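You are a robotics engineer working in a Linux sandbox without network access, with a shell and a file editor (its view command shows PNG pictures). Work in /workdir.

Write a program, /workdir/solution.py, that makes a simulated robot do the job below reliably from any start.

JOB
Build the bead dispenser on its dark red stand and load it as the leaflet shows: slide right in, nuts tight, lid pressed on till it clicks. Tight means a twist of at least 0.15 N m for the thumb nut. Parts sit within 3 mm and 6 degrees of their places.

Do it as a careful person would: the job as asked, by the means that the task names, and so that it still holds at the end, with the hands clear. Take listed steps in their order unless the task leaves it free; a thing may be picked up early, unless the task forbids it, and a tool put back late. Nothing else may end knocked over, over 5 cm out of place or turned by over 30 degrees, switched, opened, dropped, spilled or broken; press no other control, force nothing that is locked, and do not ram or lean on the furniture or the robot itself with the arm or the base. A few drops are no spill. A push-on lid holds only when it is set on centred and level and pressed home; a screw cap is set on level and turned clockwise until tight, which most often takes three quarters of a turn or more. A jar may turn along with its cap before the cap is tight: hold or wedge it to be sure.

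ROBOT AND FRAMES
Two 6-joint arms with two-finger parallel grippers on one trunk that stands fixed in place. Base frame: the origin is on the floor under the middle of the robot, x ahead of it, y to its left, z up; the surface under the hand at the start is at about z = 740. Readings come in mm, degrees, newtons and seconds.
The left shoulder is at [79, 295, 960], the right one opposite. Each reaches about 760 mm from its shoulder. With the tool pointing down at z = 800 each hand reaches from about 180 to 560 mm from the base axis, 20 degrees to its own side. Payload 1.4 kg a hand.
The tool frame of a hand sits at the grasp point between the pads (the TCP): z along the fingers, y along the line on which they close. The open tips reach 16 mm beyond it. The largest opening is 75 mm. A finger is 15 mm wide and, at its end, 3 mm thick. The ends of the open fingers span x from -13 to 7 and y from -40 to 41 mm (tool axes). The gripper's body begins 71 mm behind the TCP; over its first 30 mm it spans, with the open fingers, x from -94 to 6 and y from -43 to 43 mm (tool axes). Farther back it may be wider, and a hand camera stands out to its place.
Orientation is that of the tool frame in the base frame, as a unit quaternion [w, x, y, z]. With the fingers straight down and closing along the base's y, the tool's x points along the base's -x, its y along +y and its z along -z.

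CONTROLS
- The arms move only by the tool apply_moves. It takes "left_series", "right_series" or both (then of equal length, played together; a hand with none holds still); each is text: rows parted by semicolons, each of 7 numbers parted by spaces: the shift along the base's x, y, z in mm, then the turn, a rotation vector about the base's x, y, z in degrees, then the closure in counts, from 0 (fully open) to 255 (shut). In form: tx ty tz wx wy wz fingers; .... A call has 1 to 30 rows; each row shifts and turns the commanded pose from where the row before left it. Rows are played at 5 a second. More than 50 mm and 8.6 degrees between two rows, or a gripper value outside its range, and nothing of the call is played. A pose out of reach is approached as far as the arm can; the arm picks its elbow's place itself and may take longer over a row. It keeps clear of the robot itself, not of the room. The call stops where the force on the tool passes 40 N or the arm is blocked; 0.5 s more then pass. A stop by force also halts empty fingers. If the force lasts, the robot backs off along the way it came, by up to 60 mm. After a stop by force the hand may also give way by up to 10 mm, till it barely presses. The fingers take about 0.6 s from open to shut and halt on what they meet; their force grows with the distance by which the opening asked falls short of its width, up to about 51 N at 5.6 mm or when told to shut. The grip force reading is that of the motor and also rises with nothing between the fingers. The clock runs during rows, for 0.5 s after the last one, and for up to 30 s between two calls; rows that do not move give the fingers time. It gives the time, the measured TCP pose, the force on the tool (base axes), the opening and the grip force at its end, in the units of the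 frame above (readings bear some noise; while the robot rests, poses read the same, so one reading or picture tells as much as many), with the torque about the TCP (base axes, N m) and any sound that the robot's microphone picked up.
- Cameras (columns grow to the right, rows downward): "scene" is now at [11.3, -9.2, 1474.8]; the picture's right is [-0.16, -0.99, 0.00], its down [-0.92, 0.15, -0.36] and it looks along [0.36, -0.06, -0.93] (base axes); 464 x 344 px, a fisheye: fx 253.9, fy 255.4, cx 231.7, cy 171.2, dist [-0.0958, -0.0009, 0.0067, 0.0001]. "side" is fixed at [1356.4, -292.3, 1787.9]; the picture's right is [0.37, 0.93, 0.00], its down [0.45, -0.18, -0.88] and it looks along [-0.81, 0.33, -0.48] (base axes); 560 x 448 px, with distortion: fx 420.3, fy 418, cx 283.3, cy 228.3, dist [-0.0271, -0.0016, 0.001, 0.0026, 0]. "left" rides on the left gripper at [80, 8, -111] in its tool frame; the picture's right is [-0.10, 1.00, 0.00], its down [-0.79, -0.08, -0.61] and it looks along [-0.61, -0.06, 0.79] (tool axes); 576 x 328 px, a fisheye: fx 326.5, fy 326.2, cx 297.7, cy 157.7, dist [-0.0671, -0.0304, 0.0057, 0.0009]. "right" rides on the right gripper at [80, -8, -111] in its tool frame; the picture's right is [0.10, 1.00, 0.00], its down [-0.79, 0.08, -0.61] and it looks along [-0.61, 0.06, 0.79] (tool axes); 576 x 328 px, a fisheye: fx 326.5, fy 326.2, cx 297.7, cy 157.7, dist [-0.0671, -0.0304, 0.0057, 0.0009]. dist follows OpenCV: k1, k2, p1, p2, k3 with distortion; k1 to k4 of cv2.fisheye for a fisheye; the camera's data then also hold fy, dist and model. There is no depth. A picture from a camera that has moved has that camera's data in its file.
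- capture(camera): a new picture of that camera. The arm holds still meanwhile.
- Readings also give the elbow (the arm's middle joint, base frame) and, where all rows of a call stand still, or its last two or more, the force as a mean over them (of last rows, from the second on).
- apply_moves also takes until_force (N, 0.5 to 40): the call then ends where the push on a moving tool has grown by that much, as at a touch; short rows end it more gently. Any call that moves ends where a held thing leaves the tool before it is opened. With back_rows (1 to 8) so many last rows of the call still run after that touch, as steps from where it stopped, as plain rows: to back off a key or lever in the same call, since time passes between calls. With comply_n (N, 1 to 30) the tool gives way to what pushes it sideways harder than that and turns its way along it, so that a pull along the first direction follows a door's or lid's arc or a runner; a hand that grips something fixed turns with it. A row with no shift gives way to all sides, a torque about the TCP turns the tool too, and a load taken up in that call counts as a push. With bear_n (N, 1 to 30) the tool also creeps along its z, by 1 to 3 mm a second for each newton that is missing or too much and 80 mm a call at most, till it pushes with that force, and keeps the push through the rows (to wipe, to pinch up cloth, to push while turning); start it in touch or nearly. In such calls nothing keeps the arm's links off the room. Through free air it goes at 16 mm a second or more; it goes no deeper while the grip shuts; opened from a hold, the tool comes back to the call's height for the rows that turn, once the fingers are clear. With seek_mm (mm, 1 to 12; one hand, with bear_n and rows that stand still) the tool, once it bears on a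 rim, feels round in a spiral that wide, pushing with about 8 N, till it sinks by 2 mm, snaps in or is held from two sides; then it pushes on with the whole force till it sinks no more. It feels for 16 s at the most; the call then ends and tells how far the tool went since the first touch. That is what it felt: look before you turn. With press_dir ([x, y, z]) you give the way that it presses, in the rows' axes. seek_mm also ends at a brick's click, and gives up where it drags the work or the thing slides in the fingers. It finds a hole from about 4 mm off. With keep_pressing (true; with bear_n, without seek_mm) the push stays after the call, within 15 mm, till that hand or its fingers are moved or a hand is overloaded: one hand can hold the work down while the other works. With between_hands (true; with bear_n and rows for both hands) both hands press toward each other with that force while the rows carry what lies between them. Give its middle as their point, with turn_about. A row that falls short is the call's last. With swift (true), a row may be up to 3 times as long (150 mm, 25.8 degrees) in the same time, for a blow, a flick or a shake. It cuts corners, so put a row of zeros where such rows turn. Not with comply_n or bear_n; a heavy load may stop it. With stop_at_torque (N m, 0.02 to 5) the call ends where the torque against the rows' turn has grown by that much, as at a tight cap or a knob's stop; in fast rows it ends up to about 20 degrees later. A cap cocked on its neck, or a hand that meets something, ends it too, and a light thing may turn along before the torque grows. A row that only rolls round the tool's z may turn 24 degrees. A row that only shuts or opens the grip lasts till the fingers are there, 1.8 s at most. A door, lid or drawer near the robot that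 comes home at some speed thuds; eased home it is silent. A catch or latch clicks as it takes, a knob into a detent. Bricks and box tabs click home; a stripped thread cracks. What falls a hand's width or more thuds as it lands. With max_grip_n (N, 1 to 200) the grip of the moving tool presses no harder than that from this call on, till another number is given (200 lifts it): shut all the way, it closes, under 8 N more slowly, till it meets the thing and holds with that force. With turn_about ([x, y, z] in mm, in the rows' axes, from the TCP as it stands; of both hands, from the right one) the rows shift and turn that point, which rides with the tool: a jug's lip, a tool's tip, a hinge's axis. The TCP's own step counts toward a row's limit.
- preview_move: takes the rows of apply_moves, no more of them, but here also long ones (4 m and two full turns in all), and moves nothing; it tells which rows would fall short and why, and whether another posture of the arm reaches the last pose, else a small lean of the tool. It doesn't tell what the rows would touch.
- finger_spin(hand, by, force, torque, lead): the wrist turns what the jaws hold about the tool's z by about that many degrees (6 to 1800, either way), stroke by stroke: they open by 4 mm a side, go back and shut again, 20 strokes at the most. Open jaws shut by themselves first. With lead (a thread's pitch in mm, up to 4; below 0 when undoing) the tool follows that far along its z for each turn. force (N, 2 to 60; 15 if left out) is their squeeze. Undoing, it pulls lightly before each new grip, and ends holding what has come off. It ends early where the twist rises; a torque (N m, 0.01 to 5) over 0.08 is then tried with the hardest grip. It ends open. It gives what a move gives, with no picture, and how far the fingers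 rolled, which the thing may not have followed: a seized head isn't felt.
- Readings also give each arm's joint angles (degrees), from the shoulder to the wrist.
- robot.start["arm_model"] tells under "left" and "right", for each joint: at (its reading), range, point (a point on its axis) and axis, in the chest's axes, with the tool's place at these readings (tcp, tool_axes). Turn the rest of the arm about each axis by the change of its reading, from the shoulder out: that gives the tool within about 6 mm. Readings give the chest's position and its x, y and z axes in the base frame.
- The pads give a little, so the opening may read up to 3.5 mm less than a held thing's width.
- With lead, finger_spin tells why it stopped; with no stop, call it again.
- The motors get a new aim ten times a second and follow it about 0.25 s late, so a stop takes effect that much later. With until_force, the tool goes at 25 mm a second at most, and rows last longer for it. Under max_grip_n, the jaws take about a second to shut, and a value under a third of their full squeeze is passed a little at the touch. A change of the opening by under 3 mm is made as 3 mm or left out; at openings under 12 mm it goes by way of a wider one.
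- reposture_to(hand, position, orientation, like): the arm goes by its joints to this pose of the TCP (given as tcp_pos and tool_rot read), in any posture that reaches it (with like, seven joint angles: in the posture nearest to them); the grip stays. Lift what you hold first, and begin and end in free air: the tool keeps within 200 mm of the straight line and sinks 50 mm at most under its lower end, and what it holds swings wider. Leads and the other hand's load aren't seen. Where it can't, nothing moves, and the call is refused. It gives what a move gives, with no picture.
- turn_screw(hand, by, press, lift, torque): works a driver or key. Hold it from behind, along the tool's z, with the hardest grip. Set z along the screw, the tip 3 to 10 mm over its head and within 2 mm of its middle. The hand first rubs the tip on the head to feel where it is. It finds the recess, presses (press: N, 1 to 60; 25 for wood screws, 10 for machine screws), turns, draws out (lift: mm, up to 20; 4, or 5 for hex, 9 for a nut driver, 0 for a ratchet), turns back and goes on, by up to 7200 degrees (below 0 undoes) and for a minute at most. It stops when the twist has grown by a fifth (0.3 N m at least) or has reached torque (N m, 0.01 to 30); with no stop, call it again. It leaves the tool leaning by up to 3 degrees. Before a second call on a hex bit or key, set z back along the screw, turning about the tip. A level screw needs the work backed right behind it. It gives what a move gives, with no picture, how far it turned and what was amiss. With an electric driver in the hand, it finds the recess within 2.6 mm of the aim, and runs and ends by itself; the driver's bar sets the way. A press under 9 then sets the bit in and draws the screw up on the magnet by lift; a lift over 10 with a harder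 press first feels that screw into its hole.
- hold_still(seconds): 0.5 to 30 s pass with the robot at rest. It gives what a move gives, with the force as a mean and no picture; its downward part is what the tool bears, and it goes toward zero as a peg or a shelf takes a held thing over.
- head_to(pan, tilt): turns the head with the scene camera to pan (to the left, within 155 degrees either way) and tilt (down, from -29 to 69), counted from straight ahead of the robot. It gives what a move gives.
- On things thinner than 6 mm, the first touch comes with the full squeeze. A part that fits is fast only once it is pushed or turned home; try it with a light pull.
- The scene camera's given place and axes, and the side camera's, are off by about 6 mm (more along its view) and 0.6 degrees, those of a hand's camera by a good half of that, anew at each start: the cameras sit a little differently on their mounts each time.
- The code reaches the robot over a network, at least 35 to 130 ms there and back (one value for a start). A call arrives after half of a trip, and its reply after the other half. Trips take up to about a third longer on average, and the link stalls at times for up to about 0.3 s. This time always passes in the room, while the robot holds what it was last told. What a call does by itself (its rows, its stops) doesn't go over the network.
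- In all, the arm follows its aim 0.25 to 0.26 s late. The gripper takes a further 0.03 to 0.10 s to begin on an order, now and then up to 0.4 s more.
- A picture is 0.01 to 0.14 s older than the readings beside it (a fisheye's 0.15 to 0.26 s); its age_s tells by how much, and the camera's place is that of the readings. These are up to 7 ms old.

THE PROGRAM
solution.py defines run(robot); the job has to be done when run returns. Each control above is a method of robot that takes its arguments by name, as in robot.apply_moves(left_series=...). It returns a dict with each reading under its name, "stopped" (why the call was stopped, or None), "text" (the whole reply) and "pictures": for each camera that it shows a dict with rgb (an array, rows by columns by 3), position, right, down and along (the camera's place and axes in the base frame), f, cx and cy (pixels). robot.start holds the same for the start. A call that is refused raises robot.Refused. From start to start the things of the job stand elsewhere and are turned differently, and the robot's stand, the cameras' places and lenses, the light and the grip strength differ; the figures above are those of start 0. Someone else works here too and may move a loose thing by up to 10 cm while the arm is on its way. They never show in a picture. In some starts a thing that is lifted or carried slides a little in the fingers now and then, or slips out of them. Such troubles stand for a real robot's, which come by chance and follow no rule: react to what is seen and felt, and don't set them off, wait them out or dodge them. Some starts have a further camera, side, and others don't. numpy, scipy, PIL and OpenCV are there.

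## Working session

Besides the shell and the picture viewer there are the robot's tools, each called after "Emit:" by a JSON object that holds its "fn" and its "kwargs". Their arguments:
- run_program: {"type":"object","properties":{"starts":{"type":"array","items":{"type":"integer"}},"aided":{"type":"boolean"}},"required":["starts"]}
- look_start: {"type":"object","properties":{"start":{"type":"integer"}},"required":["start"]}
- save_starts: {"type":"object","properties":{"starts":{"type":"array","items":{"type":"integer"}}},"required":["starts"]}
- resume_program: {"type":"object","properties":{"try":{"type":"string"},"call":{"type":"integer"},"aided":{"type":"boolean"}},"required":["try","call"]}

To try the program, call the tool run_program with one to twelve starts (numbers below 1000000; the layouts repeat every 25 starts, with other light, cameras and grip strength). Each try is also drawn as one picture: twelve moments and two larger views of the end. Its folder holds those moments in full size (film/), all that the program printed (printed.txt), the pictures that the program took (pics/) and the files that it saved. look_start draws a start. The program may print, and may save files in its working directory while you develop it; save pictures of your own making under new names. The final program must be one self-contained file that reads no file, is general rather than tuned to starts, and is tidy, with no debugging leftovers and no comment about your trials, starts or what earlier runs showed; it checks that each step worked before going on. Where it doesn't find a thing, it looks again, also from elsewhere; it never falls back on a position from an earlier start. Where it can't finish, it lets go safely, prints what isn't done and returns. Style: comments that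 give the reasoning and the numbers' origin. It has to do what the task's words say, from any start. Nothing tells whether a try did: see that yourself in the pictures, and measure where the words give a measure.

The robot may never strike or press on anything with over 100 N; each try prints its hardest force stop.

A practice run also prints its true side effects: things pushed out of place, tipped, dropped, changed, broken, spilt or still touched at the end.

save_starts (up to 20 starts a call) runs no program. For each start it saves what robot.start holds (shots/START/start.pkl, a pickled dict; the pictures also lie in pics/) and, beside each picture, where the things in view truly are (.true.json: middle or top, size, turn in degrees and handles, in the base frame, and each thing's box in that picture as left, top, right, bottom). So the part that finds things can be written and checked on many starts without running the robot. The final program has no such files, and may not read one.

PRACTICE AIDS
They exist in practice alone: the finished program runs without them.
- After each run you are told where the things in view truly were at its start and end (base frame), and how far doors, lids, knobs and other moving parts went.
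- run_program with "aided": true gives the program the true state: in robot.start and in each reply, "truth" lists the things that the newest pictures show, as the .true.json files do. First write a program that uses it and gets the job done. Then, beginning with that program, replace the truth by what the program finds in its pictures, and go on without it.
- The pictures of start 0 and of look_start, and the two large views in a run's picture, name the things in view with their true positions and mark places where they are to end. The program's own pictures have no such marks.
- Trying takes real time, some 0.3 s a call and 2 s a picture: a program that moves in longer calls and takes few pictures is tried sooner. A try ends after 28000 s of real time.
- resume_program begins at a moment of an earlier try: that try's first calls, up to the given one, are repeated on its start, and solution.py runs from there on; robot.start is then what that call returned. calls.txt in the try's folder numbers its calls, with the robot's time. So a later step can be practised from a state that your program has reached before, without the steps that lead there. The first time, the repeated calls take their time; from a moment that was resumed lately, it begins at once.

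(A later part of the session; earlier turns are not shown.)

```bash
cd /workdir && cat src/c_vision.py
```

```text
# -------------------------------------------------------------------- vision

def first_hits(rays, solids):
    """Which solid each unit ray from the origin meets first (-1: none), and how far off."""
    slope = (rays @ solids[:, :, :3].reshape(-1, 3).T).reshape(len(rays), *solids.shape[:2])
    slope[np.abs(slope) < 1e-9] = 1e-9
    t = -solids[:, :, 3] / slope
    enter = np.where(slope < 0, t, 0).max(2)
    distance = np.where(enter < np.where(slope > 0, t, np.inf).min(2), enter, np.inf)
    nearest = distance.min(1)
    return np.where(np.isfinite(nearest), distance.argmin(1), -1), nearest


def sample(image, uv, how=cv2.INTER_LINEAR):
    uv = uv.astype(np.float32)
    return cv2.remap(image, uv[..., 0], uv[..., 1], how, borderMode=cv2.BORDER_REPLICATE)


class Lens:
    """The fisheye model of the head and hand cameras, in camera axes."""

    def __init__(self, picture):
        self.f = np.array([picture["f"], picture.get("fy", picture["f"])])
        self.centre = np.array([picture["cx"], picture["cy"]])
        self.k = np.r_[np.asarray(picture.get("dist", [0] * 4), float)[3::-1], 1.0]
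        self.size = np.array(picture["rgb"].shape[1::-1])

    def project(self, points):
        r = np.maximum(norm(points[..., :2]), 1e-9)
        angle = np.minimum(np.arctan2(r, points[..., 2]), 1.25)
        scale = angle * np.polyval(self.k, angle ** 2) / r
        return self.centre + self.f * points[..., :2] * scale[..., None]

    def rays(self, uv):
        xy = (uv - self.centre) / self.f
        angle = d = np.maximum(norm(xy), 1e-9)
        for _ in range(10):
            angle = np.minimum(d / np.polyval(self.k, angle ** 2), 1.3)
        return np.concatenate([xy * (np.sin(angle) / d)[..., None], np.cos(angle)[..., None]], -1)

    def shows(self, points, border=4):
        # Beyond 58 degrees off the axis the lens is dark and smeared.
        uv = self.project(points)
        return (((uv > border) & (uv < self.size - 1 - border)).all(-1)
                & (points[..., 2] > np.cos(np.radians(58)) * norm(points)))


def camera_pose(picture):
    u, _, v = np.linalg.svd(np.array([picture["right"], picture["down"], picture["along"]]).T)
    return pose(picture["position"], u @ v)


class Fit:
    """A fitted pose, the share of the outline that was found, and its covariance."""

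    def __init__(self, T, score=0.0, count=0, cov=None):
        self.T, self.score, self.count, self.cov = T, score, count, cov


class View:
    """One picture, with its camera's pose and the solids that block its sight."""

    # Brightness, red against green and blue against yellow. Colour counts for
    # more than brightness, so that shadows make weaker edges than things do.
    MIX = np.array([[0.33, 0.33, 0.33], [0.9, -0.9, 0], [-0.45, -0.45, 0.9]], np.float32)

    def __init__(self, picture, T, hand=None, opening=0.0):
        self.lens, self.T, self.hand, self.opening = Lens(picture), T, hand, opening
        self.rgb = cv2.GaussianBlur(picture["rgb"].astype(np.float32) / 255, (0, 0), 0.6)
        self.mixed = self.rgb @ self.MIX.T
        hue, saturation, value = cv2.split(cv2.cvtColor(self.rgb, cv2.COLOR_RGB2HSV))
        self.vivid = saturation * value / (value + 0.04)

        def tint(middle, half, pale, full):
            return ramp(np.abs(wrap(hue - middle)), half + 10, half) * ramp(self.vivid, pale, full)

        # How much each pixel looks like each colour. Hues hold under any light;
        # glare only makes things paler. White and clear things have no map.
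        self.looks = np.zeros((HAND + 1,) + hue.shape, np.float32)
        self.looks[RED] = tint(351, 13, 0.2, 0.42)
        self.looks[WOOD] = self.looks[BRASS] = tint(38, 16, 0.12, 0.32)
        self.looks[PURPLE] = tint(278, 24, 0.08, 0.26)
        self.looks[GREEN] = tint(140, 28, 0.2, 0.42)
        self.looks[DARK] = -np.log(self.mixed[..., 0] + 0.05) / 0.8

    def move_to(self, T):
        """Takes T as the camera's pose; the hand goes along."""
        if self.hand is not None:
            self.hand = T @ inv(self.T) @ self.hand
        self.T = T

    def surroundings(self, others=()):
        """Solids in camera axes, and colours, of the hand and of (shape, pose) pairs."""
        solids, colours = [np.zeros((0, FACETS + 2, 4))], []
        if self.hand is not None:
            solids.append(hand_solids(self.opening) @ inv(self.hand) @ self.T)
            colours += [HAND] * len(solids[-1])
        for shape, T in others:
            local = inv(T) @ self.T
            _, own, own_colours = shape.seen_from(local[:3, 3])
            solids.append(own @ local)
            colours += own_colours
        return np.concatenate(solids), colours

    def scene(self, shape, T, around):
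        """A shape's edges (own frame); all solids (camera axes), its own first;
        their colours, with that of the void at the end; and which are its own."""
        local = inv(T) @ self.T
        edges, solids, colours = shape.seen_from(local[:3, 3])
        own = np.arange(len(colours) + len(around[1]) + 1) < len(colours)
        return edges, np.concatenate([solids @ local, around[0]]), np.array(colours + around[1] + [NOTHING]), own

    def in_picture(self, edges, T):
        """Pixels and pixel normals of edge samples."""
        local = inv(self.T) @ T
        uv = self.lens.project(apply(local, edges[:, :3]))
        along = self.lens.project(apply(local, edges[:, :3] + 0.5 * edges[:, 3:6])) - uv
        return uv, along[:, ::-1] * [1, -1] / (norm(along)[:, None] + 1e-9)

    def visible_edges(self, shape, T, around):
        """The edge samples in sight, and the colours due on their two sides."""
        edges, solids, colours, own = self.scene(shape, T, around)
        points = apply(inv(self.T) @ T, edges[:, :3])
        keep = self.lens.shows(points)
        edges, points = edges[keep], points[keep]
        uv, normal = self.in_picture(edges, T)
        rays = self.lens.rays(np.concatenate([uv - 0.6 * normal, uv + 0.6 * normal]))
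        hit, distance = (a.reshape(2, -1) for a in first_hits(rays, solids))
        sides, covered = colours[hit], distance < norm(points) - 2.5
        # In sight: one side at least lies open, and nothing else is in front on either.
        keep = ~covered.all(0) & ~(covered & ~own[hit]).any(0) & (sides != HAND).all(0)
        keep &= (sides[0] != sides[1]) | (edges[:, 6] > 0)
        return edges[keep], sides[:, keep]

    def find_edges(self, uv, normal, sides, spread):
        """Offset along its normal, in pixels, of the likeliest edge; and its weight."""
        reach = np.ceil(2.5 * spread + 3)
        steps = np.arange(-reach, reach + 0.1, 0.5)
        grid = uv[:, None] + steps[:, None] * normal[:, None]
        along = 1.2 * (normal[:, ::-1] * [1, -1])[:, None]
        profile = sum(sample(self.mixed, grid + k * along, cv2.INTER_CUBIC) for k in (-1, 0, 1)) / 3
        strength = norm(profile[:, 6:-2] - profile[:, 2:-6])
        strength /= 0.7 * profile[..., 0].mean(1, keepdims=True) + 0.15
        # An edge is likelier where the expected colours lie on the expected sides.
        agree = np.zeros_like(strength)
        for colour in set(sides.ravel()) - {NOTHING, WHITE, CLEAR}:
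            look = sample(self.looks[colour], grid)
            sign = (sides[1] == colour).astype(float) - (sides[0] == colour)
            agree += sign[:, None] * (look[:, 8:] - look[:, :-8])
        plain = (sides[0] == sides[1]) | np.isin(sides, (WHITE, CLEAR, BRASS)).any(0)
        agree = np.clip(2 * agree + np.where(plain, 0.7, 0.25)[:, None], 0, 1)
        steps, inner = steps[5:-5], strength[:, 1:-1]
        peak = (inner >= strength[:, :-2]) & (inner > strength[:, 2:])
        merit = peak * ramp(inner, 0.02, 0.4) ** 0.5 * agree[:, 1:-1] * np.exp(-0.5 * (steps / spread) ** 2)
        i, j = np.arange(len(uv)), merit.argmax(1)
        a, b, c = strength[i, j], strength[i, j + 1], strength[i, j + 2]
        weight = ramp(b, 0.03, 0.12) * agree[i, j + 1] * (merit[i, j] > 0)
        offset = steps[j] + 0.25 * (a - c) / np.minimum(a - 2 * b + c, -1e-6)
        return np.where(weight > 0, offset, 0), weight

    def fit(self, shape, T0, doubt, others=(), spread=4.0, centre=None):
        """Fits a shape's outline, starting at the pose T0.

        `doubt` gives the standard deviations of T0 along and about the base
        axes (turning about `centre`), or its covariance; `spread` is the likely
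        error in pixels.
        """
        centre = T0[:3, 3] if centre is None else centre
        around, prior = self.surroundings(others), np.linalg.inv(doubt if np.ndim(doubt) > 1 else np.diag(np.square(doubt)))
        x, T = np.zeros(6), T0
        spreads = [s for s in (16, 11, 8, 5.5, 4, 3, 2) if s <= spread] + [1.5, 1.2, 1.0]
        for k, s in enumerate(spreads):
            if k % 3 == 0 or k == len(spreads) - 1:
                edges, sides = self.visible_edges(shape, T, around)
            if len(edges) < 8:
                return Fit(T0)
            uv, normal = self.in_picture(edges, T)
            offset, weight = self.find_edges(uv, normal, sides, s)
            points, to_camera = apply(T, edges[:, :3]), inv(self.T)
            moves = [np.broadcast_to(a, points.shape) for a in np.eye(3)]
            moves += [np.cross(np.radians(a), points - centre - x[:3]) for a in np.eye(3)]
            J = np.stack([((self.lens.project(apply(to_camera, points + 0.01 * m)) - uv) * normal).sum(1)
                          for m in moves], 1) / 0.01
            step = np.zeros(6)
            for k in range(5):
                # Cauchy weights let stray edges fade; a sample is good to about s pixels.
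                w = weight / (1 + ((offset - J @ step) / ((0.5 if k else 2) * s)) ** 2) / s ** 2
                H = J.T @ (J * w[:, None]) + prior
                step = np.linalg.solve(H, J.T @ (w * offset) - prior @ x)
            x = x + step
            T = twist(x, centre) @ T0
        score = (weight * (np.abs(offset - J @ step) < 0.9)).mean()
        return Fit(T, score, len(edges), np.linalg.inv(H))

    def fit_around(self, shape, T0, doubt, shifts, others=(), spread=4.0, centre=None):
        """The best of the fits that start `shifts` mm to either side across the line of sight."""
        best = Fit(T0)
        for a, b in sorted(itertools.product(shifts, shifts), key=norm):
            start = shifted(T0, self.T[:3, :2] @ [a, b])
            found = self.fit(shape, start, doubt, others, spread, centre)
            if found.score * found.count ** 0.5 > 1.03 * best.score * best.count ** 0.5:
                best = found
            if best.score > 0.8:
                break
        return best

    def colour_match(self, shape, T, colour, others=()):
        """How much the shape's visible area looks like `colour`, how much the band
        around it does, and which share of the area is in sight."""
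        edges, solids, colours, own = self.scene(shape, T, self.surroundings(others))
        uv = self.lens.project(apply(inv(self.T) @ T, edges[:, :3]))
        low, high = uv.min(0), uv.max(0)
        pad = 0.12 * (high - low).max() + 2
        grid = np.stack(np.meshgrid(*np.linspace(low - pad, high + pad, 26).T), -1)
        rays = self.lens.rays(grid.reshape(-1, 2))
        alone = first_hits(rays, solids[own[:-1]])[0]
        hit, shown = first_hits(rays, solids)[0], self.lens.shows(rays, 1)
        look = sample(self.looks[colour], grid).ravel()
        inside = shown & own[hit] & (colours[hit] == colour)
        outside = shown & (alone < 0) & ~np.isin(colours[hit], (colour, HAND))
        return (look[inside].sum() / max(inside.sum(), 1), look[outside].sum() / max(outside.sum(), 1),
                inside.sum() / max((colours[alone] == colour).sum(), 1))

    def sees(self, points, others=()):
        points = apply(inv(self.T), points)
        solids, free = self.surroundings(others)[0], self.lens.shows(points)
        if len(solids):
            free &= first_hits(points / norm(points)[:, None], solids)[1] > norm(points) - 2
        return free

    def on_level(self, uv, z):
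        """Where the pixels' rays meet the level z."""
        rays = self.lens.rays(np.asarray(uv, float)) @ self.T[:3, :3].T
        return self.T[:3, 3] + rays * ((z - self.T[2, 3]) / np.minimum(rays[..., 2:], -1e-3))
```

```bash
cd /workdir && cat src/d_arm.py src/e_plan.py
```

```text
# ---------------------------------------------------------------------- arms

class Stuck(Exception):
    """A step can't be finished."""


def between(side, A, B, step, straight=True):
    """Hand poses from A (left out) to B, on a straight line or by the joints.

    They lie at most `step` mm apart, and turn by a degree per 4.5 mm of that.
    """
    d, qa, qb = difference(B, A), joints(side, A), joints(side, B)
    n = 1
    while True:
        shares = np.arange(1, n + 1) / n
        poses = [nudged(A, d * t) if straight else forward(side, qa + (qb - qa) * t) for t in shares]
        steps = np.array([difference(b, a) for a, b in zip([A] + poses, poses)])
        excess = max(norm(steps[:, :3]).max() / step, norm(steps[:, 3:]).max() / min(8, step / 4.5))
        if excess <= 1:
            return poses
        n = max(n + 1, int(n * excess))


def closure_for(opening):
    return int(round(np.clip(255 * (1 - opening / 75), 0, 255)))


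class Arm:
    """One arm: what it was told, what it reads and where the hand truly is.

    The true hand follows from the readings by six joint offsets and a shift of
    the arm's base, which are fitted to sightings of the stand, and by the play
    in the first joint. That leaves about 1 mm; the last picture corrects it.
    """

    # Spread of the offsets (degrees) and of the shift (mm), and the play to either side.
    SPREAD, PLAY = np.array([1.2, 0.6, 0.6, 2, 2, 3, 16, 14, 4]), 0.12

    def __init__(self, robot, side):
        self.robot, self.side = robot, side
        self.errors, self.sightings = np.zeros(9), []
        self.slop, self.swing = 0.0, None   # the first joint's place in its play, and its reading
        self.take(robot.start)
        self.aim, self.closure = self.read, 0
        self.bias = np.zeros(6)             # added to commands, against friction and sag
        self.local = np.eye(4)              # the last picture's correction
        self.anchored = False               # whether that comes from the stand
        self.nominal = inv(self.read) @ camera_pose(robot.start["pictures"][side])
        self.mount = self.nominal           # the camera's true pose in the hand frame
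        self.held, self.grasp = None, None  # the part in hand, and its pose there

    def take(self, reply, passed=()):
        """Notes a reply's readings; the hand got there through the poses `passed`."""
        w, x, y, z = reply[self.side + "_tool_rot"]
        R = Rotation.from_quat([x, y, z, w]).as_matrix()
        self.read = pose(reply[self.side + "_tcp_pos"], R) @ PINCH
        self.opening = reply[self.side + "_opening"]
        self.reply = reply
        for swing in joints(self.side, np.array([*passed, self.read]))[:, 0]:
            if self.swing is not None:
                self.slop = np.clip(self.slop - 0.5 * (swing - self.swing), -self.PLAY, self.PLAY)
            self.swing = swing

    def angles(self):
        return joints(self.side, self.read) + [self.slop, 0, 0, 0, 0, 0]

    def model(self, q, errors=None):
        errors = self.errors if errors is None else errors
        return shifted(forward(self.side, q + errors[:6]), errors[6:])

    @property
    def hand(self):
        return self.local @ self.model(self.angles())

    def learn(self, q, hand, fit):
        """Adds a sighting: at the joint angles q, `fit` to the stand put the hand here."""
        # Each counts as good to 1 mm and 0.25 degrees at best, taken at the stand.
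        weight = np.linalg.cholesky(np.linalg.inv(fit.cov + np.diag([1, 1, 1, 0.06, 0.06, 0.06]))).T
        self.sightings.append((q, inv(hand) @ fit.T, fit.T, weight))

        def misfits(errors):
            found = [w @ difference(self.model(q, errors) @ seen, stand) for q, seen, stand, w in self.sightings]
            return np.concatenate([errors / self.SPREAD] + [e / (1 + e @ e / 16) ** 0.25 for e in found])

        self.errors = least_squares(misfits, self.errors, max_nfev=4).x

    def seen_at(self, hand):
        """Takes the hand's true pose from a picture; a held part goes along."""
        self.local = hand @ inv(self.model(self.angles()))
        if self.held:
            self.held.T = hand @ self.grasp

    def unbiased(self, T):
        """The reading at which the true hand is at T."""
        T = shifted(inv(self.local) @ T, -self.errors[6:])
        return forward(self.side, joints(self.side, T) - self.errors[:6])

    def slack(self, T):
        """Degrees left to the nearest joint limit at the true hand poses T.

        The elbow is straight at 14 degrees. Within 10 degrees of that, friction
        reads as tens of newtons, so this counts as the limit; and the bend
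        counts by a third, as the last degrees add next to no reach.
        """
        q = joints(self.side, shifted(T, -self.errors[6:])) - self.errors[:6]
        return np.minimum(np.minimum(q - JOINT_LOW, JOINT_HIGH - q).min(-1), (q[..., 2] - 24) / 3)

    def play(self, aims, **options):
        """Plays one row per commanded pose. Returns why it was stopped, or None."""
        for first in range(0, len(aims), 30):
            rows, part = [], aims[first:first + 30]
            for aim in part:
                step = difference(aim @ inv(PINCH), self.aim @ inv(PINCH))
                rows.append(" ".join(f"{v:.3f}" for v in step) + f" {self.closure}")
                self.aim = aim
            reply = self.robot.apply_moves(**{self.side + "_series": "; ".join(rows)}, **options)
            self.take(reply, [T for T in part if not reply["stopped"] and norm(T[:3, 3] - self.aim[:3, 3]) > 8])
            if reply["stopped"] or "bear_n" in options:
                # After a stop, or after pressing, the command is where the hand has got to.
                self.aim = self.read
            if reply["stopped"]:
                return reply["stopped"]
        return None

    def go(self, *poses, step=12.0, **options):
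        """Moves the true hand through poses on straight lines."""
        aims = [self.aim]
        for T in poses:
            aims += between(self.side, aims[-1], nudged(self.unbiased(T), self.bias), step)
        return self.play(aims[1:], **options)

    def settle(self, T, within=0.6, lever=0.0, tries=6):
        """Corrects until the readings put the hand at T, or gives up. `lever` is
        how far from the hand, in mm, a turn about the vertical still matters.

        Friction scatters each stop by about 0.5 mm (1 mm in height), so only a
        part of each error is fed back.
        """
        for _ in range(tries):
            error = difference(T, self.hand)
            if np.hypot(norm(error[:2]), lever * np.radians(error[5])) < within and abs(error[2]) < 2 * within:
                return True
            self.bias = np.clip(self.bias + 0.6 * error, -6, 6)
            self.go(T)
        return False

    def jaws(self, opening, **options):
        """Sets the opening and waits for the fingers."""
        self.closure = closure_for(opening)
        return self.play([self.aim] * 2, **options)

    def picture(self):
        """A view from the hand, placed where the hand is thought to be."""
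        # A picture is up to 0.26 s old, so the hand rests a little longer first.
        time.sleep(0.25)
        picture = self.robot.capture(camera=self.side)["pictures"][self.side]
        self.read = camera_pose(picture) @ inv(self.nominal)
        return View(picture, self.hand @ self.mount, self.hand, self.opening)


# ------------------------------------------------------------------ planning
# Obstacles are upright prisms with rounded corners that stand on the table:
# rows of x, y, yaw, half length, half width, corner radius and top. The hand
# is a set of balls: rows of x, y, z and radius in the hand frame.

def prism(T, x=0.0, y=0.0, half=(0.0, 0.0), corner=0.0, top=0.0):
    p = apply(T, [x, y, top])
    return [p[0], p[1], yaw_of(T), *half, corner, p[2]]


def hand_balls(side, opening):
    # Fingers: x and z from the TCP, and half the thickness there.
    finger = np.array([(5, 12.5, 2), (0, 14, 2), (4, 0, 3), (-10, 0, 3), (3, -11, 4), (-19, -11, 4),
                       (1, -22, 6), (-14, -22, 6), (-28, -22, 6), (-3, -42, 10), (-26, -42, 10),
                       (-50, -44, 10), (-3, -62, 10), (-68, -54, 10), (-85, -60, 10)], float)
    balls = [(x, s * (opening / 2 + r), z, r) for x, z, r in finger for s in (1, -1)]
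    balls += [(x, y, z, 10) for x in (-84, -57, -30, -4) for y in (-36, 0, 36) for z in (-80, -115)]
    # The camera, its stalk and the wrist get a few mm more than their size.
    balls += [(83, 8 * SIDE[side], -115, 22), (55, 0, -125, 18), (25, 0, -130, 18), (-44, 0, -166, 55)]
    return np.array(balls) - [0, 0, PINCH[2, 3], 0]


def gaps(points, prisms, table=True):
    """Distance of each point to the nearest prism or the table."""
    nearest = points[..., 2] - TABLE if table else np.full(points.shape[:-1], 999.0)
    for x, y, yaw, a, b, corner, top in prisms:
        c, s = np.cos(np.radians(yaw)), np.sin(np.radians(yaw))
        dx, dy = points[..., 0] - x, points[..., 1] - y
        u, v = np.abs(c * dx + s * dy) - a, np.abs(c * dy - s * dx) - b
        beside = np.hypot(np.maximum(u, 0), np.maximum(v, 0)) + np.minimum(np.maximum(u, v), 0) - corner
        above = points[..., 2] - top
        nearest = np.minimum(nearest, np.where((beside > 0) & (above > 0), np.hypot(beside, above),
                                               np.maximum(beside, above)))
    return nearest


def clearance(hands, balls, prisms):
    """The least gap, for each hand pose, between its balls and the obstacles."""
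    return (gaps(apply(hands, balls[:, :3]), prisms) - balls[:, 3]).min(-1)


def tip_depth(lean):
    """How far the fingertips reach below the pinch point."""
    c, s = np.cos(np.radians(lean)), np.sin(np.radians(lean))
    return np.maximum(8 * c, 6 * c + 7 * s)


def way_up(arm, T, z):
    """Poses from T up to the height z, drawn in only as far as the reach demands."""
    inward = -upright([0, 0, 0], bearing(arm.side, T[:3, 3]))[:3, 0]
    poses, pull = [T], 0.0
    for rise in np.arange(10, z - T[2, 3] + 10, 10):
        pulls = pull + np.arange(0, 12, 2)
        options = pose(T[:3, 3] + rise * UP + np.outer(pulls, inward), T[:3, :3])
        k = np.argmax(np.minimum(arm.slack(options), 3))
        poses.append(options[k])
        pull = pulls[k]
    return poses


def route(arm, start, goal, balls, prisms):
    """The lowest way that keeps clear, as closely spaced poses; else the clearest."""
    best, ends = None, np.array([start, goal])
    at_ends = np.minimum(clearance(ends, balls, prisms), 25) - 3
    for z in TABLE + np.array([0, 70, 110, 150, 190, 230, 280]):
        up, down = way_up(arm, start, z), way_up(arm, goal, z)
        path = np.array(up + between(arm.side, up[-1], down[-1], 12, straight=False) + down[-2::-1])
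        # 25 mm allow for lag and cut corners; near the ends less has to do.
        away = norm(path[:, None, :3, 3] - ends[:, :3, 3])
        need = np.minimum((at_ends + 0.25 * away).min(1), 25)
        spare = np.minimum(clearance(path, balls, prisms) - need, 10 * arm.slack(path)).min()
        if spare >= 0:
            return path
        if best is None or spare > best[0]:
            best = spare, path
    return best[1]


# Every part is gripped on something round, so the hand may come from any side.
# Per kind: where that lies along the part's x, its width, and the height on the
# part that the fingertips have to stay above.
GRIPS = {"slide": (56.5, 15.8, 21.4), "cover": (0, 35.6, 6.0), "nut": (0, 21.7, 1.0),
         "cup": (0, 44.0, 4.5), "tube": (0, 40.0, 63.5), "bead": (0, 20.0, 1.5), "lid": (0, 41.5, 0.5)}
YAWS, LEANS = np.arange(0, 360, 5), np.arange(0, 51, 5)
HOVER = 40.0


def grip_pose(kind, T, yaw, lean):
    """The hand that grips a part at T; `yaw` counts from the part's own."""
    x, _, floor = GRIPS[kind]
    height = floor + 1.5 + tip_depth(lean)
    return hand_at(apply(T, [x, 0, 0]) + np.multiply.outer(height, UP), yaw_of(T) + yaw, lean)


def grip_costs(arm, kind, T, prisms, spare=6.0):
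    """A cost for each of YAWS by LEANS; infinite where the hand can't get there.

    The jaws are open by `spare` mm a side. Little lean, room at the joints and
    room around the hand all count in a grip's favour.
    """
    yaw, lean = (a.ravel() for a in np.meshgrid(YAWS, LEANS, indexing="ij"))
    hands = grip_pose(kind, T, yaw, lean)
    room = np.minimum(arm.slack(hands), arm.slack(shifted(hands, HOVER * UP)))
    ok = room > 3.5
    near = [p for p in prisms if norm(p[:2] - T[:2, 3]) < 330]
    balls = hand_balls(arm.side, GRIPS[kind][1] + 2 * spare)
    # The table is allowed for by the grip's height, so the fingertips don't count here.
    points = apply(hands[ok], balls[:, :3])
    gap = np.minimum(gaps(points, near, table=False) - balls[:, 3], np.where(balls[:, 2] < -30,
                     points[..., 2] - TABLE - balls[:, 3], 99)).min(-1)
    cost = np.full(len(yaw), np.inf)
    cost[ok] = np.where(gap > 0.5, lean[ok] / 10 + 3 * ramp(room[ok], 12, 3.5) + 4 * ramp(gap, 8, 0), np.inf)
    return cost.reshape(len(YAWS), len(LEANS))
```

```bash
cd /workdir && cat src/f_cell.py src/h_handle.py dev/common.py dev/e6.py
```

```text
# ------------------------------------------------------------- the workplace

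class Part:
    def __init__(self, kind, T):
        self.kind, self.shape, self.T, self.done = kind, SHAPES[kind], T, False

    def prisms(self):
        T = self.T
        if self.kind == "slide":
            return [prism(T, half=(67.4, 16.9), top=21.4), prism(T, 56.5, corner=8, top=37)]
        if self.kind == "cover":
            return [prism(T, half=(58, 40), top=6), prism(T, corner=17.5, top=20.7)]
        if self.kind == "rest":
            return [prism(T, half=(75, 25), top=13)]
        r, top = {"nut": (11, 14), "cup": (22, 18.6), "tube": (20, 82), "bead": (10, 20), "lid": (21, 13)}[self.kind]
        return [prism(T, corner=r, top=top)]

    def balls(self):
        """Balls, in the part's frame, that cover its underside."""
        if self.kind == "slide":
            return np.array([(x, y, 5, 5) for x in np.linspace(-64, 64, 7) for y in (-13, 13)])
        if self.kind == "cover":
            return np.array([(x, y, 3, 3) for x in np.linspace(-56, 56, 5) for y in (-38, 0, 38)])
        r = GRIPS[self.kind][1] / 2 - 4
        return np.c_[circle(r, 4, n=6)[:, :3], np.full(6, 4)]


class Cell:
    """The two arms, the stand and the parts, as far as they are known."""

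    def __init__(self, robot):
        self.robot = robot
        self.arms = {side: Arm(robot, side) for side in SIDE}
        self.stand, self.stand_shape = None, stand_shape()
        self.parts, self.clutter = [], []

    def on_stand(self, x, y, z, yaw=0.0):
        return self.stand @ upright([x, y, z], yaw)

    def obstacles(self, *but):
        S = self.stand
        found = [prism(S, half=(59.8, 39.8), top=BLOCK_TOP), prism(S, y=-29, half=(75, 78.8), top=BOARD_TOP),
                 prism(S, 34, -41.5, (13.5, 11.5), top=30), prism(S, *RING, corner=25, top=8)]
        found += [prism(S, x, y, corner=3, top=STUD_TOP) for x, y in STUDS]
        # The leaflets stand in a row behind the stand.
        found.append(prism(S, 150, 210, (300, 30), top=275))
        held = [arm.held for arm in self.arms.values()]
        for part in self.parts:
            if part not in but and part not in held:
                found += part.prisms()
        return found + self.clutter

    def others(self, *but):
        """Shapes and poses of all that may hide something from a camera."""
        return [(p.shape, p.T) for p in self.parts if p not in but and not p.done]

    # ------------------------------------------------------------ moving about

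    def balls(self, arm):
        """The hand, opened as it is or is about to be, and what it holds."""
        balls = hand_balls(arm.side, max(arm.opening, 75 * (1 - arm.closure / 255)))
        if arm.held:
            own = arm.held.balls()
            balls = np.vstack([balls, np.c_[apply(arm.grasp, own[:, :3]), own[:, 3]]])
        return balls

    def travel(self, arm, goal):
        """Takes the hand to a pose in free air, with the other arm out of the way."""
        for other in self.arms.values():
            if other is not arm:
                self.park(other)
        self.follow(arm, goal)

    def follow(self, arm, goal):
        start = arm.hand
        path = route(arm, start, goal, self.balls(arm), self.obstacles() if self.stand is not None else [])
        far = difference(goal, start)
        if norm(far[:3]) > 220 or norm(far[3:]) > 20:
            arm.local, arm.anchored = np.eye(4), False
        arm.bias = np.zeros(6)
        # Three of the path's steps to a row, but a gentle start and end.
        n = len(path)
        chosen = sorted({1, 2, *range(4, n - 3, 3), n - 3, n - 2, n - 1} & set(range(n)))
        stopped = arm.go(*path[chosen], step=40)
        # A row that falls short shifts the robot's command; in free air the lag stays small.
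        lag = difference(arm.aim, arm.read)
        if norm(lag[:3]) > 8 or norm(lag[3:]) > 2.5:
            print("LAG", lag)
            arm.aim = arm.read
            stopped = arm.go(goal)
        return stopped

    def park(self, arm):
        s = SIDE[arm.side]
        place = shoulder(arm.side) + [130, 225 * s, 40]
        if norm(arm.hand[:3, 3] - place) > 30:
            self.follow(arm, hand_at(place, 60 * s, 0))

    # --------------------------------------------------------------- calibration

    def measure_mount(self, arm, views):
        """Places the camera in the hand by the outline of the fingers."""
        doubt, information, total = [4, 4, 4, 0.3, 0.3, 0.3], np.zeros((6, 6)), np.zeros(6)
        for view in views:
            view.T, view.hand = arm.nominal, None
            fit = view.fit_around(finger_shape(view.opening), np.eye(4), doubt, (-4, 0, 4), spread=8)
            if fit.score > 0.5:
                weight = np.linalg.inv(fit.cov)
                information += weight
                total += weight @ difference(fit.T, np.eye(4))
        if not information.any():
            return False
        arm.mount = inv(nudged(np.eye(4), np.linalg.solve(information, total))) @ arm.nominal
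        return True

    def anchor(self, arm, view, q, learn=False):
        """Sets a view right by the stand, as far as that is in sight."""
        shape, others, centre = self.stand_shape, self.others(), view.hand[:3, 3]
        if not arm.sightings:
            fit = view.fit_around(shape, self.stand, [12, 12, 8, 3, 3, 4], (-16, 0, 16), others, 11)
        elif arm.anchored:
            fit = view.fit(shape, self.stand, [1.2, 1.2, 1, 0.3, 0.3, 0.3], others, 4, centre)
        else:
            doubt = np.array([2, 2, 2, 0.6, 0.6, 0.6]) * (2 if len(arm.sightings) < 3 else 1)
            fit = view.fit(shape, self.stand, doubt, others, 8, centre)
        view.anchor = fit
        if fit.count < (12 if arm.anchored else 40) or fit.score < 0.55:
            return
        if learn and fit.count >= 40:
            fit = view.fit(shape, fit.T, [9, 9, 9, 4, 4, 4], others, 2)
        view.move_to(self.stand @ inv(fit.T) @ view.T)
        if learn and fit.count >= 40:
            arm.learn(q, view.hand, Fit(self.stand, cov=fit.cov))
        arm.anchored = True

    def look(self, arm, learn=False):
        """A view from the hand, as true as the stand in it can make it."""
        view = arm.picture()
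        arm.seen_at(view.hand)
        self.anchor(arm, view, arm.angles(), learn)
        arm.seen_at(view.hand)
        return view

    def viewpoint(self, arm, target, distance, elevation, turn=0.0):
        """A hand pose within reach whose camera looks at `target`, or None.

        The camera looks down by `elevation`, and `turn` degrees to the left of
        the way from the shoulder. The fingers hide the middle of the picture's
        far half, so the target is put 10 degrees to the near side of its axis.
        """
        yaw = bearing(arm.side, target) + turn
        T = hand_at([0, 0, 0], yaw, 90 - elevation - 37.7 + 10)
        sight = upright([0, 0, 0], yaw)[:3, :3] @ rot([0, elevation, 0]) @ [distance, 0, 0]
        T = shifted(T, target - sight - (T @ arm.mount)[:3, 3])
        free = clearance(T[None], hand_balls(arm.side, 75), self.obstacles())[0] > 30
        return T if free and arm.slack(T) > 4 else None

    def sight(self, arm, view, hand):
        """Anchors the arm on its way to the pose `hand`.

        A leaning hand's camera looks over the stand rather than at it. So it
        looks from a little farther back, but with the wrist already set.
        """
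        offsets = np.array(list(itertools.product((0, -50, -100, -150), (0, -60, 60), (0, 40))), float)
        yaw = yaw_of(hand @ upright([0, 0, 0], 90)) + 90
        options = pose(hand[:3, 3] + offsets @ rot(yaw * UP).T, hand[:3, :3])
        fine = (arm.slack(options) > 3) & (clearance(options, self.balls(arm), self.obstacles()) > 20)
        best = 0.0, hand
        for T, offset in zip(options[fine], offsets[fine]):
            view.hand, view.T, view.opening = T, T @ arm.mount, arm.opening
            others = [(arm.held.shape, T @ arm.grasp)] if arm.held else []
            merit = min(len(view.visible_edges(self.stand_shape, self.stand, view.surroundings(others))[0]), 110)
            if merit - 0.2 * norm(offset) > best[0]:
                best = merit - 0.2 * norm(offset), T
        self.travel(arm, best[1])
        return self.look(arm, learn=True)

    def calibrate(self, arm):
        """Looks at the stand from three sides, each time with another opening."""
        target, views = apply(self.stand, [0, -15, 45]), []
        choices = [(280, 50), (320, 42), (380, 35), (450, 32), (530, 28), (620, 26)]
        for turn, opening in ((0, 75), (40, 50), (-40, 30)):
            spots = (self.viewpoint(arm, target, d, e, turn * share) for d, e in choices for share in (1, 0.6))
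            spot = next((T for T in spots if T is not None), None)
            if spot is not None:
                arm.closure = closure_for(opening)
                self.travel(arm, spot)
                views.append((arm.picture(), arm.angles()))
        self.measure_mount(arm, [view for view, _ in views])
        for view, q in views:
            view.hand, arm.anchored = arm.model(q), False
            view.T = view.hand @ arm.mount
            self.anchor(arm, view, q, learn=True)
        arm.local, arm.anchored = np.eye(4), False
        return bool(arm.sightings)

    def find_stand(self, view):
        """The best fit of the stand to any dark red patch of about its size."""
        _, _, stats, middles = cv2.connectedComponentsWithStats((view.looks[RED] > 0.5).astype(np.uint8))
        best = Fit(None)
        for stat, middle in zip(stats[1:], middles[1:]):
            p = view.on_level(middle, TABLE + 50)
            area = stat[4] * (norm(p - view.T[:3, 3]) / view.lens.f[0]) ** 2
            if 2500 < area < 25000 and norm(p[:2]) < 950 and p[0] > 100:
                for yaw in range(-180, 1, 20):
                    fit = view.fit(self.stand_shape, upright([p[0], p[1], TABLE], yaw), [20, 20, 3, 0.3, 0.3, 15])
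                    if fit.count > 60 and fit.score > best.score:
                        best = fit
        return best


# ---------------------------------------------------------- picking and placing

class Lost(Exception):
    """A part isn't where it was thought to be: moved, missed or dropped."""


ROUND = ("nut", "cup", "tube", "bead", "lid")


class Handler(Cell):

    def refit(self, arm, part, doubt=None, shifts=(0,)):
        """Fits a resting part in a new picture; `doubt` is the last fit's covariance.

        The stand isn't used here. That way the pictures taken on the way down
        share one frame, and together they tell how far off the part is.
        """
        view = arm.picture()
        others = self.others(part) + [(self.stand_shape, self.stand)]
        turn = 0.01 if part.kind in ROUND else 5
        if doubt is None:
            doubt = np.diag(np.square([5, 5, 4 if part.kind == "bead" else 1.5, 0.4, 0.4, turn]))
        doubt = doubt + np.diag(np.square([0.4, 0.4, 0.3, 0.1, 0.1, turn / 50]))
        fit = view.fit_around(part.shape, part.T, doubt, shifts, others, 8 if len(shifts) > 1 else 5.5)
        if fit.score > 0.4 and fit.count >= 15:
            part.T = fit.T
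        return fit

    def check_grasp(self, arm, view):
        """Fits the held part in the picture and updates its pose in the hand.

        The fingers hide its flanks, so its size tells little about its distance;
        that stays as it was measured on the table, unless it has slid.
        """
        part, others = arm.held, [(self.stand_shape, self.stand)]
        centre = view.hand[:3, 3]
        along = (centre - view.T[:3, 3]) / norm(centre - view.T[:3, 3])
        doubt = np.diag(np.square([1.5, 1.5, 1.5, 1.5, 1.5, 0.01 if part.kind in ROUND else 2]))
        doubt[:3, :3] -= (1.5 ** 2 - 0.15 ** 2) * np.outer(along, along)
        fit = view.fit(part.shape, part.T, doubt, others, 5.5, centre)
        if fit.score < 0.4:
            f2 = view.fit_around(part.shape, part.T, [3, 3, 3, 4, 4, 0.01 if part.kind in ROUND else 4], (-8, -4, 0, 4, 8), others, 8, centre)
            print('   WIDE', fit.score, f2.score, difference(f2.T, part.T))
            fit = f2 if f2.score > fit.score + 0.15 else fit
        if fit.score > 0.3 and fit.count >= 15:
            part.T, arm.grasp = fit.T, inv(view.hand) @ fit.T
        return fit

    def plan(self, part, goals, sides=tuple(SIDE)):
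        """The cheapest way to take a part to one of the poses `goals` in one grip.

        Gives cost, arm, lean, the grip's yaw on the part and the part's pose at the end.
        """
        prisms, best = np.array(self.obstacles(part)), (np.inf,)
        for side in sides:
            take = grip_costs(self.arms[side], part.kind, part.T, prisms)
            for goal in goals if np.isfinite(take).any() else ():
                put = grip_costs(self.arms[side], part.kind, goal, prisms, spare=3)
                total = take + (put.min(0) if part.kind in ROUND else put)
                i, j = np.unravel_index(total.argmin(), total.shape)
                if part.kind in ROUND:
                    goal = goal @ upright([0, 0, 0], YAWS[put[:, j].argmin()] - YAWS[i])
                if total[i, j] < best[0]:
                    best = total[i, j], self.arms[side], LEANS[j], YAWS[i], goal
        return best

KIND={'dispenser slide':'slide','dispenser cover':'cover','dispenser tube':'tube','catch cup':'cup','gumball bead':'bead','thumb nut':'nut','dispenser lid':'lid','bead rest':'rest'}
def truth_of(R,kind):
    return [(t['centre'],t['yaw'],t['tilt'],t['foot_top_z']) for t in R.truth if KIND.get(t['name'])==kind]
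def add_truth(c,R):
    for t in R.truth:
        k=KIND.get(t['name'])
        if k and not any(p.kind==k and norm(p.T[:2,3]-t['centre'][:2])<12 for p in c.parts):
            c.parts.append(Part(k,upright([*t['centre'][:2],t['foot_top_z'][0]],t['yaw'])))
TS={14:(505,79.5,-90),17:(413.3,-371.7,-135),12:(505,129.5,-90),13:(505,181,-90),6:(555,129.5,-90)}
HH={'nut':7,'tube':41,'lid':6.5,'cup':9.3,'cover':10.4,'slide':18.5,'bead':10}
def true_err(c,R,part):
    '''believed minus true, stand frame; then tilt'''
    t=min(TS.values(),key=lambda t:norm(np.subtract(t[:2],c.stand[:2,3]))); S=upright([*t[:2],TABLE],t[2]); P=apply(inv(c.stand)@part.T,[0,0,HH[part.kind]])
    L=[(P-apply(inv(S),t[0]),t[2]) for t in truth_of(R,part.kind)]
    return min(L,key=lambda e:norm(e[0])) if L else None
def show(arm,tag=''):
    r=arm.reply; s=arm.side
    print(f"  {tag} lag",difference(arm.aim,arm.read).round(1),'F',r[s+'_force'],'Tq',r[s+'_ft_torque'],'op',r[s+'_opening'],r[s+'_grip_force'],r['stopped'] or '',*[l for l in r['text'].split('\n') if not l.startswith(('left','right','chest','head','clock'))])
def setup(R):
    c=Handler(R); add_truth(c,R)
    for a in c.arms.values(): c.park(a)
    R.head_to(pan=0,tilt=55)
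    p=R.capture(camera='scene')['pictures']['scene']; add_truth(c,R)
    f=c.find_stand(View(p,camera_pose(p))); c.stand=upright([*f.T[:2,3],TABLE],yaw_of(f.T)); print('stand',c.stand[:3,3],yaw_of(c.stand),f.score)
    for a in c.arms.values():
        print(a.side,c.calibrate(a),'mount',difference(a.mount,a.nominal),'off',a.errors); add_truth(c,R)
    return c
def pick(c,R,arm,part,yaw,lean,squeeze=99):
    w=GRIPS[part.kind][1]; arm.closure=closure_for(w+14); rest=part.T[2,3]
    for k in range(3):
        c.travel(arm,shifted(grip_pose(part.kind,part.T,yaw,lean),HOVER*UP))
        T0=part.T; f=c.refit(arm,part,None,(-18,-9,0,9,18)); print('  refit',part.kind,round(f.score,2),f.count,difference(f.T,T0))
        part.T=upright([*part.T[:2,3],rest],yaw_of(part.T))
        if f.score>.4 and norm(difference(f.T,T0)[:3])<6: part.T=f.T; break
        if f.score>.4: continue
        t=min((t for t in truth_of(R,part.kind) if t[3][0]<770),key=lambda t:norm(t[0][:2]-part.T[:2,3])); part.T=upright([*t[0][:2],t[3][0]],t[1]-(0 if part.kind not in ROUND else t[1]-yaw_of(part.T))); print('  MOVED')
    G=lambda: grip_pose(part.kind,upright(part.T[:3,3],yaw_of(part.T)),yaw,lean)
    arm.go(shifted(G(),15*UP)); T0=part.T; f=c.refit(arm,part,f.cov); print('  refit',round(f.score,2),f.count,difference(f.T,T0))
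    g=G(); arm.go(g); arm.settle(g,.8)
    T0=part.T; f=c.refit(arm,part,f.cov); print('  refit',round(f.score,2),f.count,difference(f.T,T0),'dz',round(part.T[2,3]-rest,1),difference(arm.hand,G())[:3])
    arm.jaws(max(0,w-squeeze/9)); arm.play([arm.aim]); show(arm,'closed')
    arm.held=part; arm.grasp=inv(arm.hand)@part.T
    off=apply(arm.grasp,[GRIPS[part.kind][0],0,0])[1]; arm.grasp=shifted(arm.grasp,[0,-off,0])
    arm.go(shifted(arm.hand,HOVER*UP))
    v=c.look(arm); T0=part.T; f=c.check_grasp(arm,v); print('  inhand',round(f.score,2),f.count,difference(f.T,T0),'op',arm.opening)
    return v
def bring(c,R,arm,v,G,entry):
    h=shifted(G,(entry+15)*UP)@inv(arm.grasp); v=c.sight(arm,v,h); print('  sight',round(v.anchor.score,2),v.anchor.count,difference(arm.hand,h)[:3],'local',difference(arm.hand,arm.model(arm.angles())))
    c.follow(arm,shifted(G,(entry+15)*UP)@inv(arm.grasp)); g=shifted(G,(entry+5)*UP)@inv(arm.grasp); arm.go(g); arm.settle(g,.8)
def seat(c,part,x,y,z,yaw=0):
    part.done=True; part.T=c.on_stand(x,y,z,yaw)
    if part.kind in ('slide','cover'): c.stand_shape=c.stand_shape.joined(part.shape,(x,y,z))
def line_up(c,R,arm,G,lever=0,n=3):
    for k in range(n):
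        v=c.look(arm); T0=arm.held.T; f=c.check_grasp(arm,v); e=difference(arm.held.T,G)
        print('  line',round(v.anchor.score,2),v.anchor.count,difference(v.anchor.T,c.stand)[:3],'held',round(f.score,2),f.count,difference(f.T,T0),'err',e,'TRUE',true_err(c,R,arm.held))
        if norm(e[:2])+lever*abs(np.radians(e[5]))<.6 and abs(e[2])<1.5: break
        g=G@inv(arm.grasp); arm.go(g); print('  settle',arm.settle(g,.5,lever))
def lower(c,R,arm,G,zs,tag='down'):
    for z in zs:
        arm.go(shifted(G,z*UP)@inv(arm.grasp),step=6); print('  z',z,difference(arm.hand@arm.grasp,G).round(1),end=''); show(arm,tag)
def release(c,R,arm):
    part=arm.held; part.T=arm.hand@arm.grasp; arm.jaws(GRIPS[part.kind][1]+8); arm.held=None; show(arm,'open'); arm.bias*=0
    arm.go(shifted(arm.hand,HOVER*UP))
    v=c.look(arm); f=v.fit(part.shape,part.T,[3,3,3,3,3,3],[(c.stand_shape,c.stand)],8); L=inv(c.stand)@f.T
    print('  after',round(f.score,2),f.count,L[:3,3],rotvec(L[:3,:3]),end=' '); part.T=f.T; print(true_err(c,R,part))
def wiggle(c,R,arm,G,z,amp=1.5,turn=1.):
    for k in range(2):
        poses=[nudged(shifted(G,z*UP),[amp*np.cos(a)*(k+1)*.7,amp*np.sin(a)*(k+1)*.7,0,0,0,turn*np.sin(a*1.7)])@inv(arm.grasp) for a in np.arange(0,13,1.)]
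        arm.go(*poses,shifted(G,z*UP)@inv(arm.grasp),step=20); e=difference(arm.hand@arm.grasp,G); print('  wig',e,end=''); show(arm)
        if e[2]<z+3: break
def run(robot):
    import contextlib,sys
    R=Logged(robot)
    with open('out.txt','w') as f, contextlib.redirect_stdout(sys.stdout if type(robot).__name__=='Fake' else f):
        try: main(R)
        except Exception: traceback.print_exc(file=sys.stdout)
    R.save()
def get(c,kind): return next(p for p in c.parts if p.kind==kind and not p.done)
def seek(c,R,arm,G,force=10,width=5):
    arm.play([arm.aim]*3,bear_n=force,seek_mm=width,press_dir=[0,0,-1]); print('  seek',difference(arm.hand@arm.grasp,G).round(1),end=''); show(arm)
    v=c.look(arm); T0=arm.held.T; f=c.check_grasp(arm,v); print('  seated',round(f.score,2),difference(arm.held.T,G).round(1),'TRUE',true_err(c,R,arm.held))
def first_two(c,R):
    p=get(c,'slide'); cost,arm,lean,yaw,G=c.plan(p,[c.on_stand(22,0,CHANNEL_FLOOR)]); print('SLIDE',cost,arm.side,lean,yaw)
    v=pick(c,R,arm,p,yaw,lean); bring(c,R,arm,v,G,21.7)
    line_up(c,R,arm,shifted(G,26*UP),60,2)
    lower(c,R,arm,G,[17])
    if difference(arm.hand@arm.grasp,G)[2]>19.5: wiggle(c,R,arm,G,17)
    lower(c,R,arm,G,[1])
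    lower(c,R,arm,c.on_stand(12,0,CHANNEL_FLOOR),[0]); lower(c,R,arm,c.on_stand(14.5,0,CHANNEL_FLOOR),[0]); release(c,R,arm); seat(c,p,17.2,0,60)
    p=get(c,'cover'); cost,arm,lean,yaw,G=c.plan(p,[c.on_stand(0,0,BLOCK_TOP,y) for y in (0,180)]); print('COVER',cost,arm.side,lean,yaw)
    v=pick(c,R,arm,p,yaw,lean); bring(c,R,arm,v,G,18.3)
    line_up(c,R,arm,shifted(G,22*UP),53,2)
    lower(c,R,arm,G,[13])
    if difference(arm.hand@arm.grasp,G)[2]>16: wiggle(c,R,arm,G,13)
    lower(c,R,arm,G,[-2]); release(c,R,arm); seat(c,p,0,0,BLOCK_TOP)

def hi_truth(R,kind): return [t for t in truth_of(R,kind) if t[3][0]>800]
def best_of(c,kind,goals): return min(((c.plan(p,goals),p) for p in c.parts if p.kind==kind and not p.done),key=lambda x:x[0][0])
def strokes(c,R,p,G):
    prisms=np.array(c.obstacles(p)); best=(0,)
    for side in SIDE:
        cost=grip_costs(c.arms[side],'nut',G,prisms,4.5); ok=cost-LEANS/10<4
        for j,lean in enumerate(LEANS):
            for i in range(72):
                n=0
                while n<25 and ok[(i+n)%72,j]: n+=1
                if n-lean/8>best[0]: best=(n-lean/8,side,lean,YAWS[i],YAWS[i]+5*(n-1))
    _,side,lean,lo,hi=best; arm=c.arms[side]; print('  range',best)
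    at=lambda a,z: grip_pose('nut',shifted(G,z*UP),a,lean)
    arm.closure=closure_for(32); mid=(lo+hi)/2
    v=c.look(arm); c.sight(arm,v,at(mid,35)); c.follow(arm,at(mid,30)); v=c.look(arm); arm.go(at(mid,3)); v=c.look(arm); arm.settle(at(mid,3)); arm.bias*=0
    a0=mid; tight=0
    for k in range(40):
        arm.go(*[at(a,2) for a in np.linspace(a0,hi,8)],step=36); e0=difference(arm.hand,at(hi,2)); arm.jaws(0)
        why=arm.go(*[at(a,1) for a in np.linspace(hi,lo,8)],step=30,stop_at_torque=0.35)
        a0=lo+wrap(yaw_of(arm.hand@inv(at(lo,0))))
        print('  turn',k,round(a0-lo),e0[:3].round(1),end=''); show(arm)
        bare=arm.opening<15; arm.jaws(32)
        if bare: break
        if k%4==0 or why: R.capture(camera=arm.side); print('   ',hi_truth(R,'nut'))
        tight+=bool(why)
        if tight>=2 or arm.reply['clock']>1500: break
    arm.go(at(a0,40)); p.T=G; p.done=True
def main(R):
    c=setup(R); first_two(c,R)
    for stud in STUDS:
        G=c.on_stand(*stud,COVER_TOP)
        (cost,arm,lean,yaw,G),p=best_of(c,'nut',[G]); print('NUT',cost,arm.side,lean,yaw)
        v=pick(c,R,arm,p,yaw,lean); bring(c,R,arm,v,G,10.3); line_up(c,R,arm,shifted(G,14*UP),0,3)
        lower(c,R,arm,G,[10]); seek(c,R,arm,G); release(c,R,arm); strokes(c,R,p,G)
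    G=c.on_stand(*RING,BOARD_TOP); (cost,arm,lean,yaw,G),p=best_of(c,'cup',[G]); print('CUP',cost,arm.side,lean,yaw)
    v=pick(c,R,arm,p,yaw,lean,25); bring(c,R,arm,v,G,26); line_up(c,R,arm,shifted(G,30*UP),0,3); lower(c,R,arm,G,[8,-2]); release(c,R,arm); p.done=True
    G=c.on_stand(0,0,COVER_TOP); (cost,arm,lean,yaw,G),p=best_of(c,'tube',[G]); print('TUBE',cost,arm.side,lean,yaw)
    v=pick(c,R,arm,p,yaw,lean); bring(c,R,arm,v,G,15); line_up(c,R,arm,shifted(G,19*UP),0,3); lower(c,R,arm,G,[14]); seek(c,R,arm,G,12); release(c,R,arm); p.done=True; p.T=G; c.stand_shape=c.stand_shape.joined(p.shape,(0,0,COVER_TOP))
    for k in range(3):
        G=c.on_stand(0,0,COVER_TOP+83); (cost,arm,lean,yaw,G),p=best_of(c,'bead',[G]); print('BEAD',cost,arm.side,lean,yaw)
        v=pick(c,R,arm,p,yaw,lean,25); bring(c,R,arm,v,G,2); line_up(c,R,arm,shifted(G,3*UP),0,1); release(c,R,arm); c.parts.remove(p)
    G=c.on_stand(0,0,COVER_TOP+76); (cost,arm,lean,yaw,G),p=best_of(c,'lid',[G]); print('LID',cost,arm.side,lean,yaw)
    v=pick(c,R,arm,p,yaw,lean); bring(c,R,arm,v,G,8); line_up(c,R,arm,shifted(G,12*UP),0,3); lower(c,R,arm,G,[6]); seek(c,R,arm,G,30); release(c,R,arm)
    c.park(arm)
```

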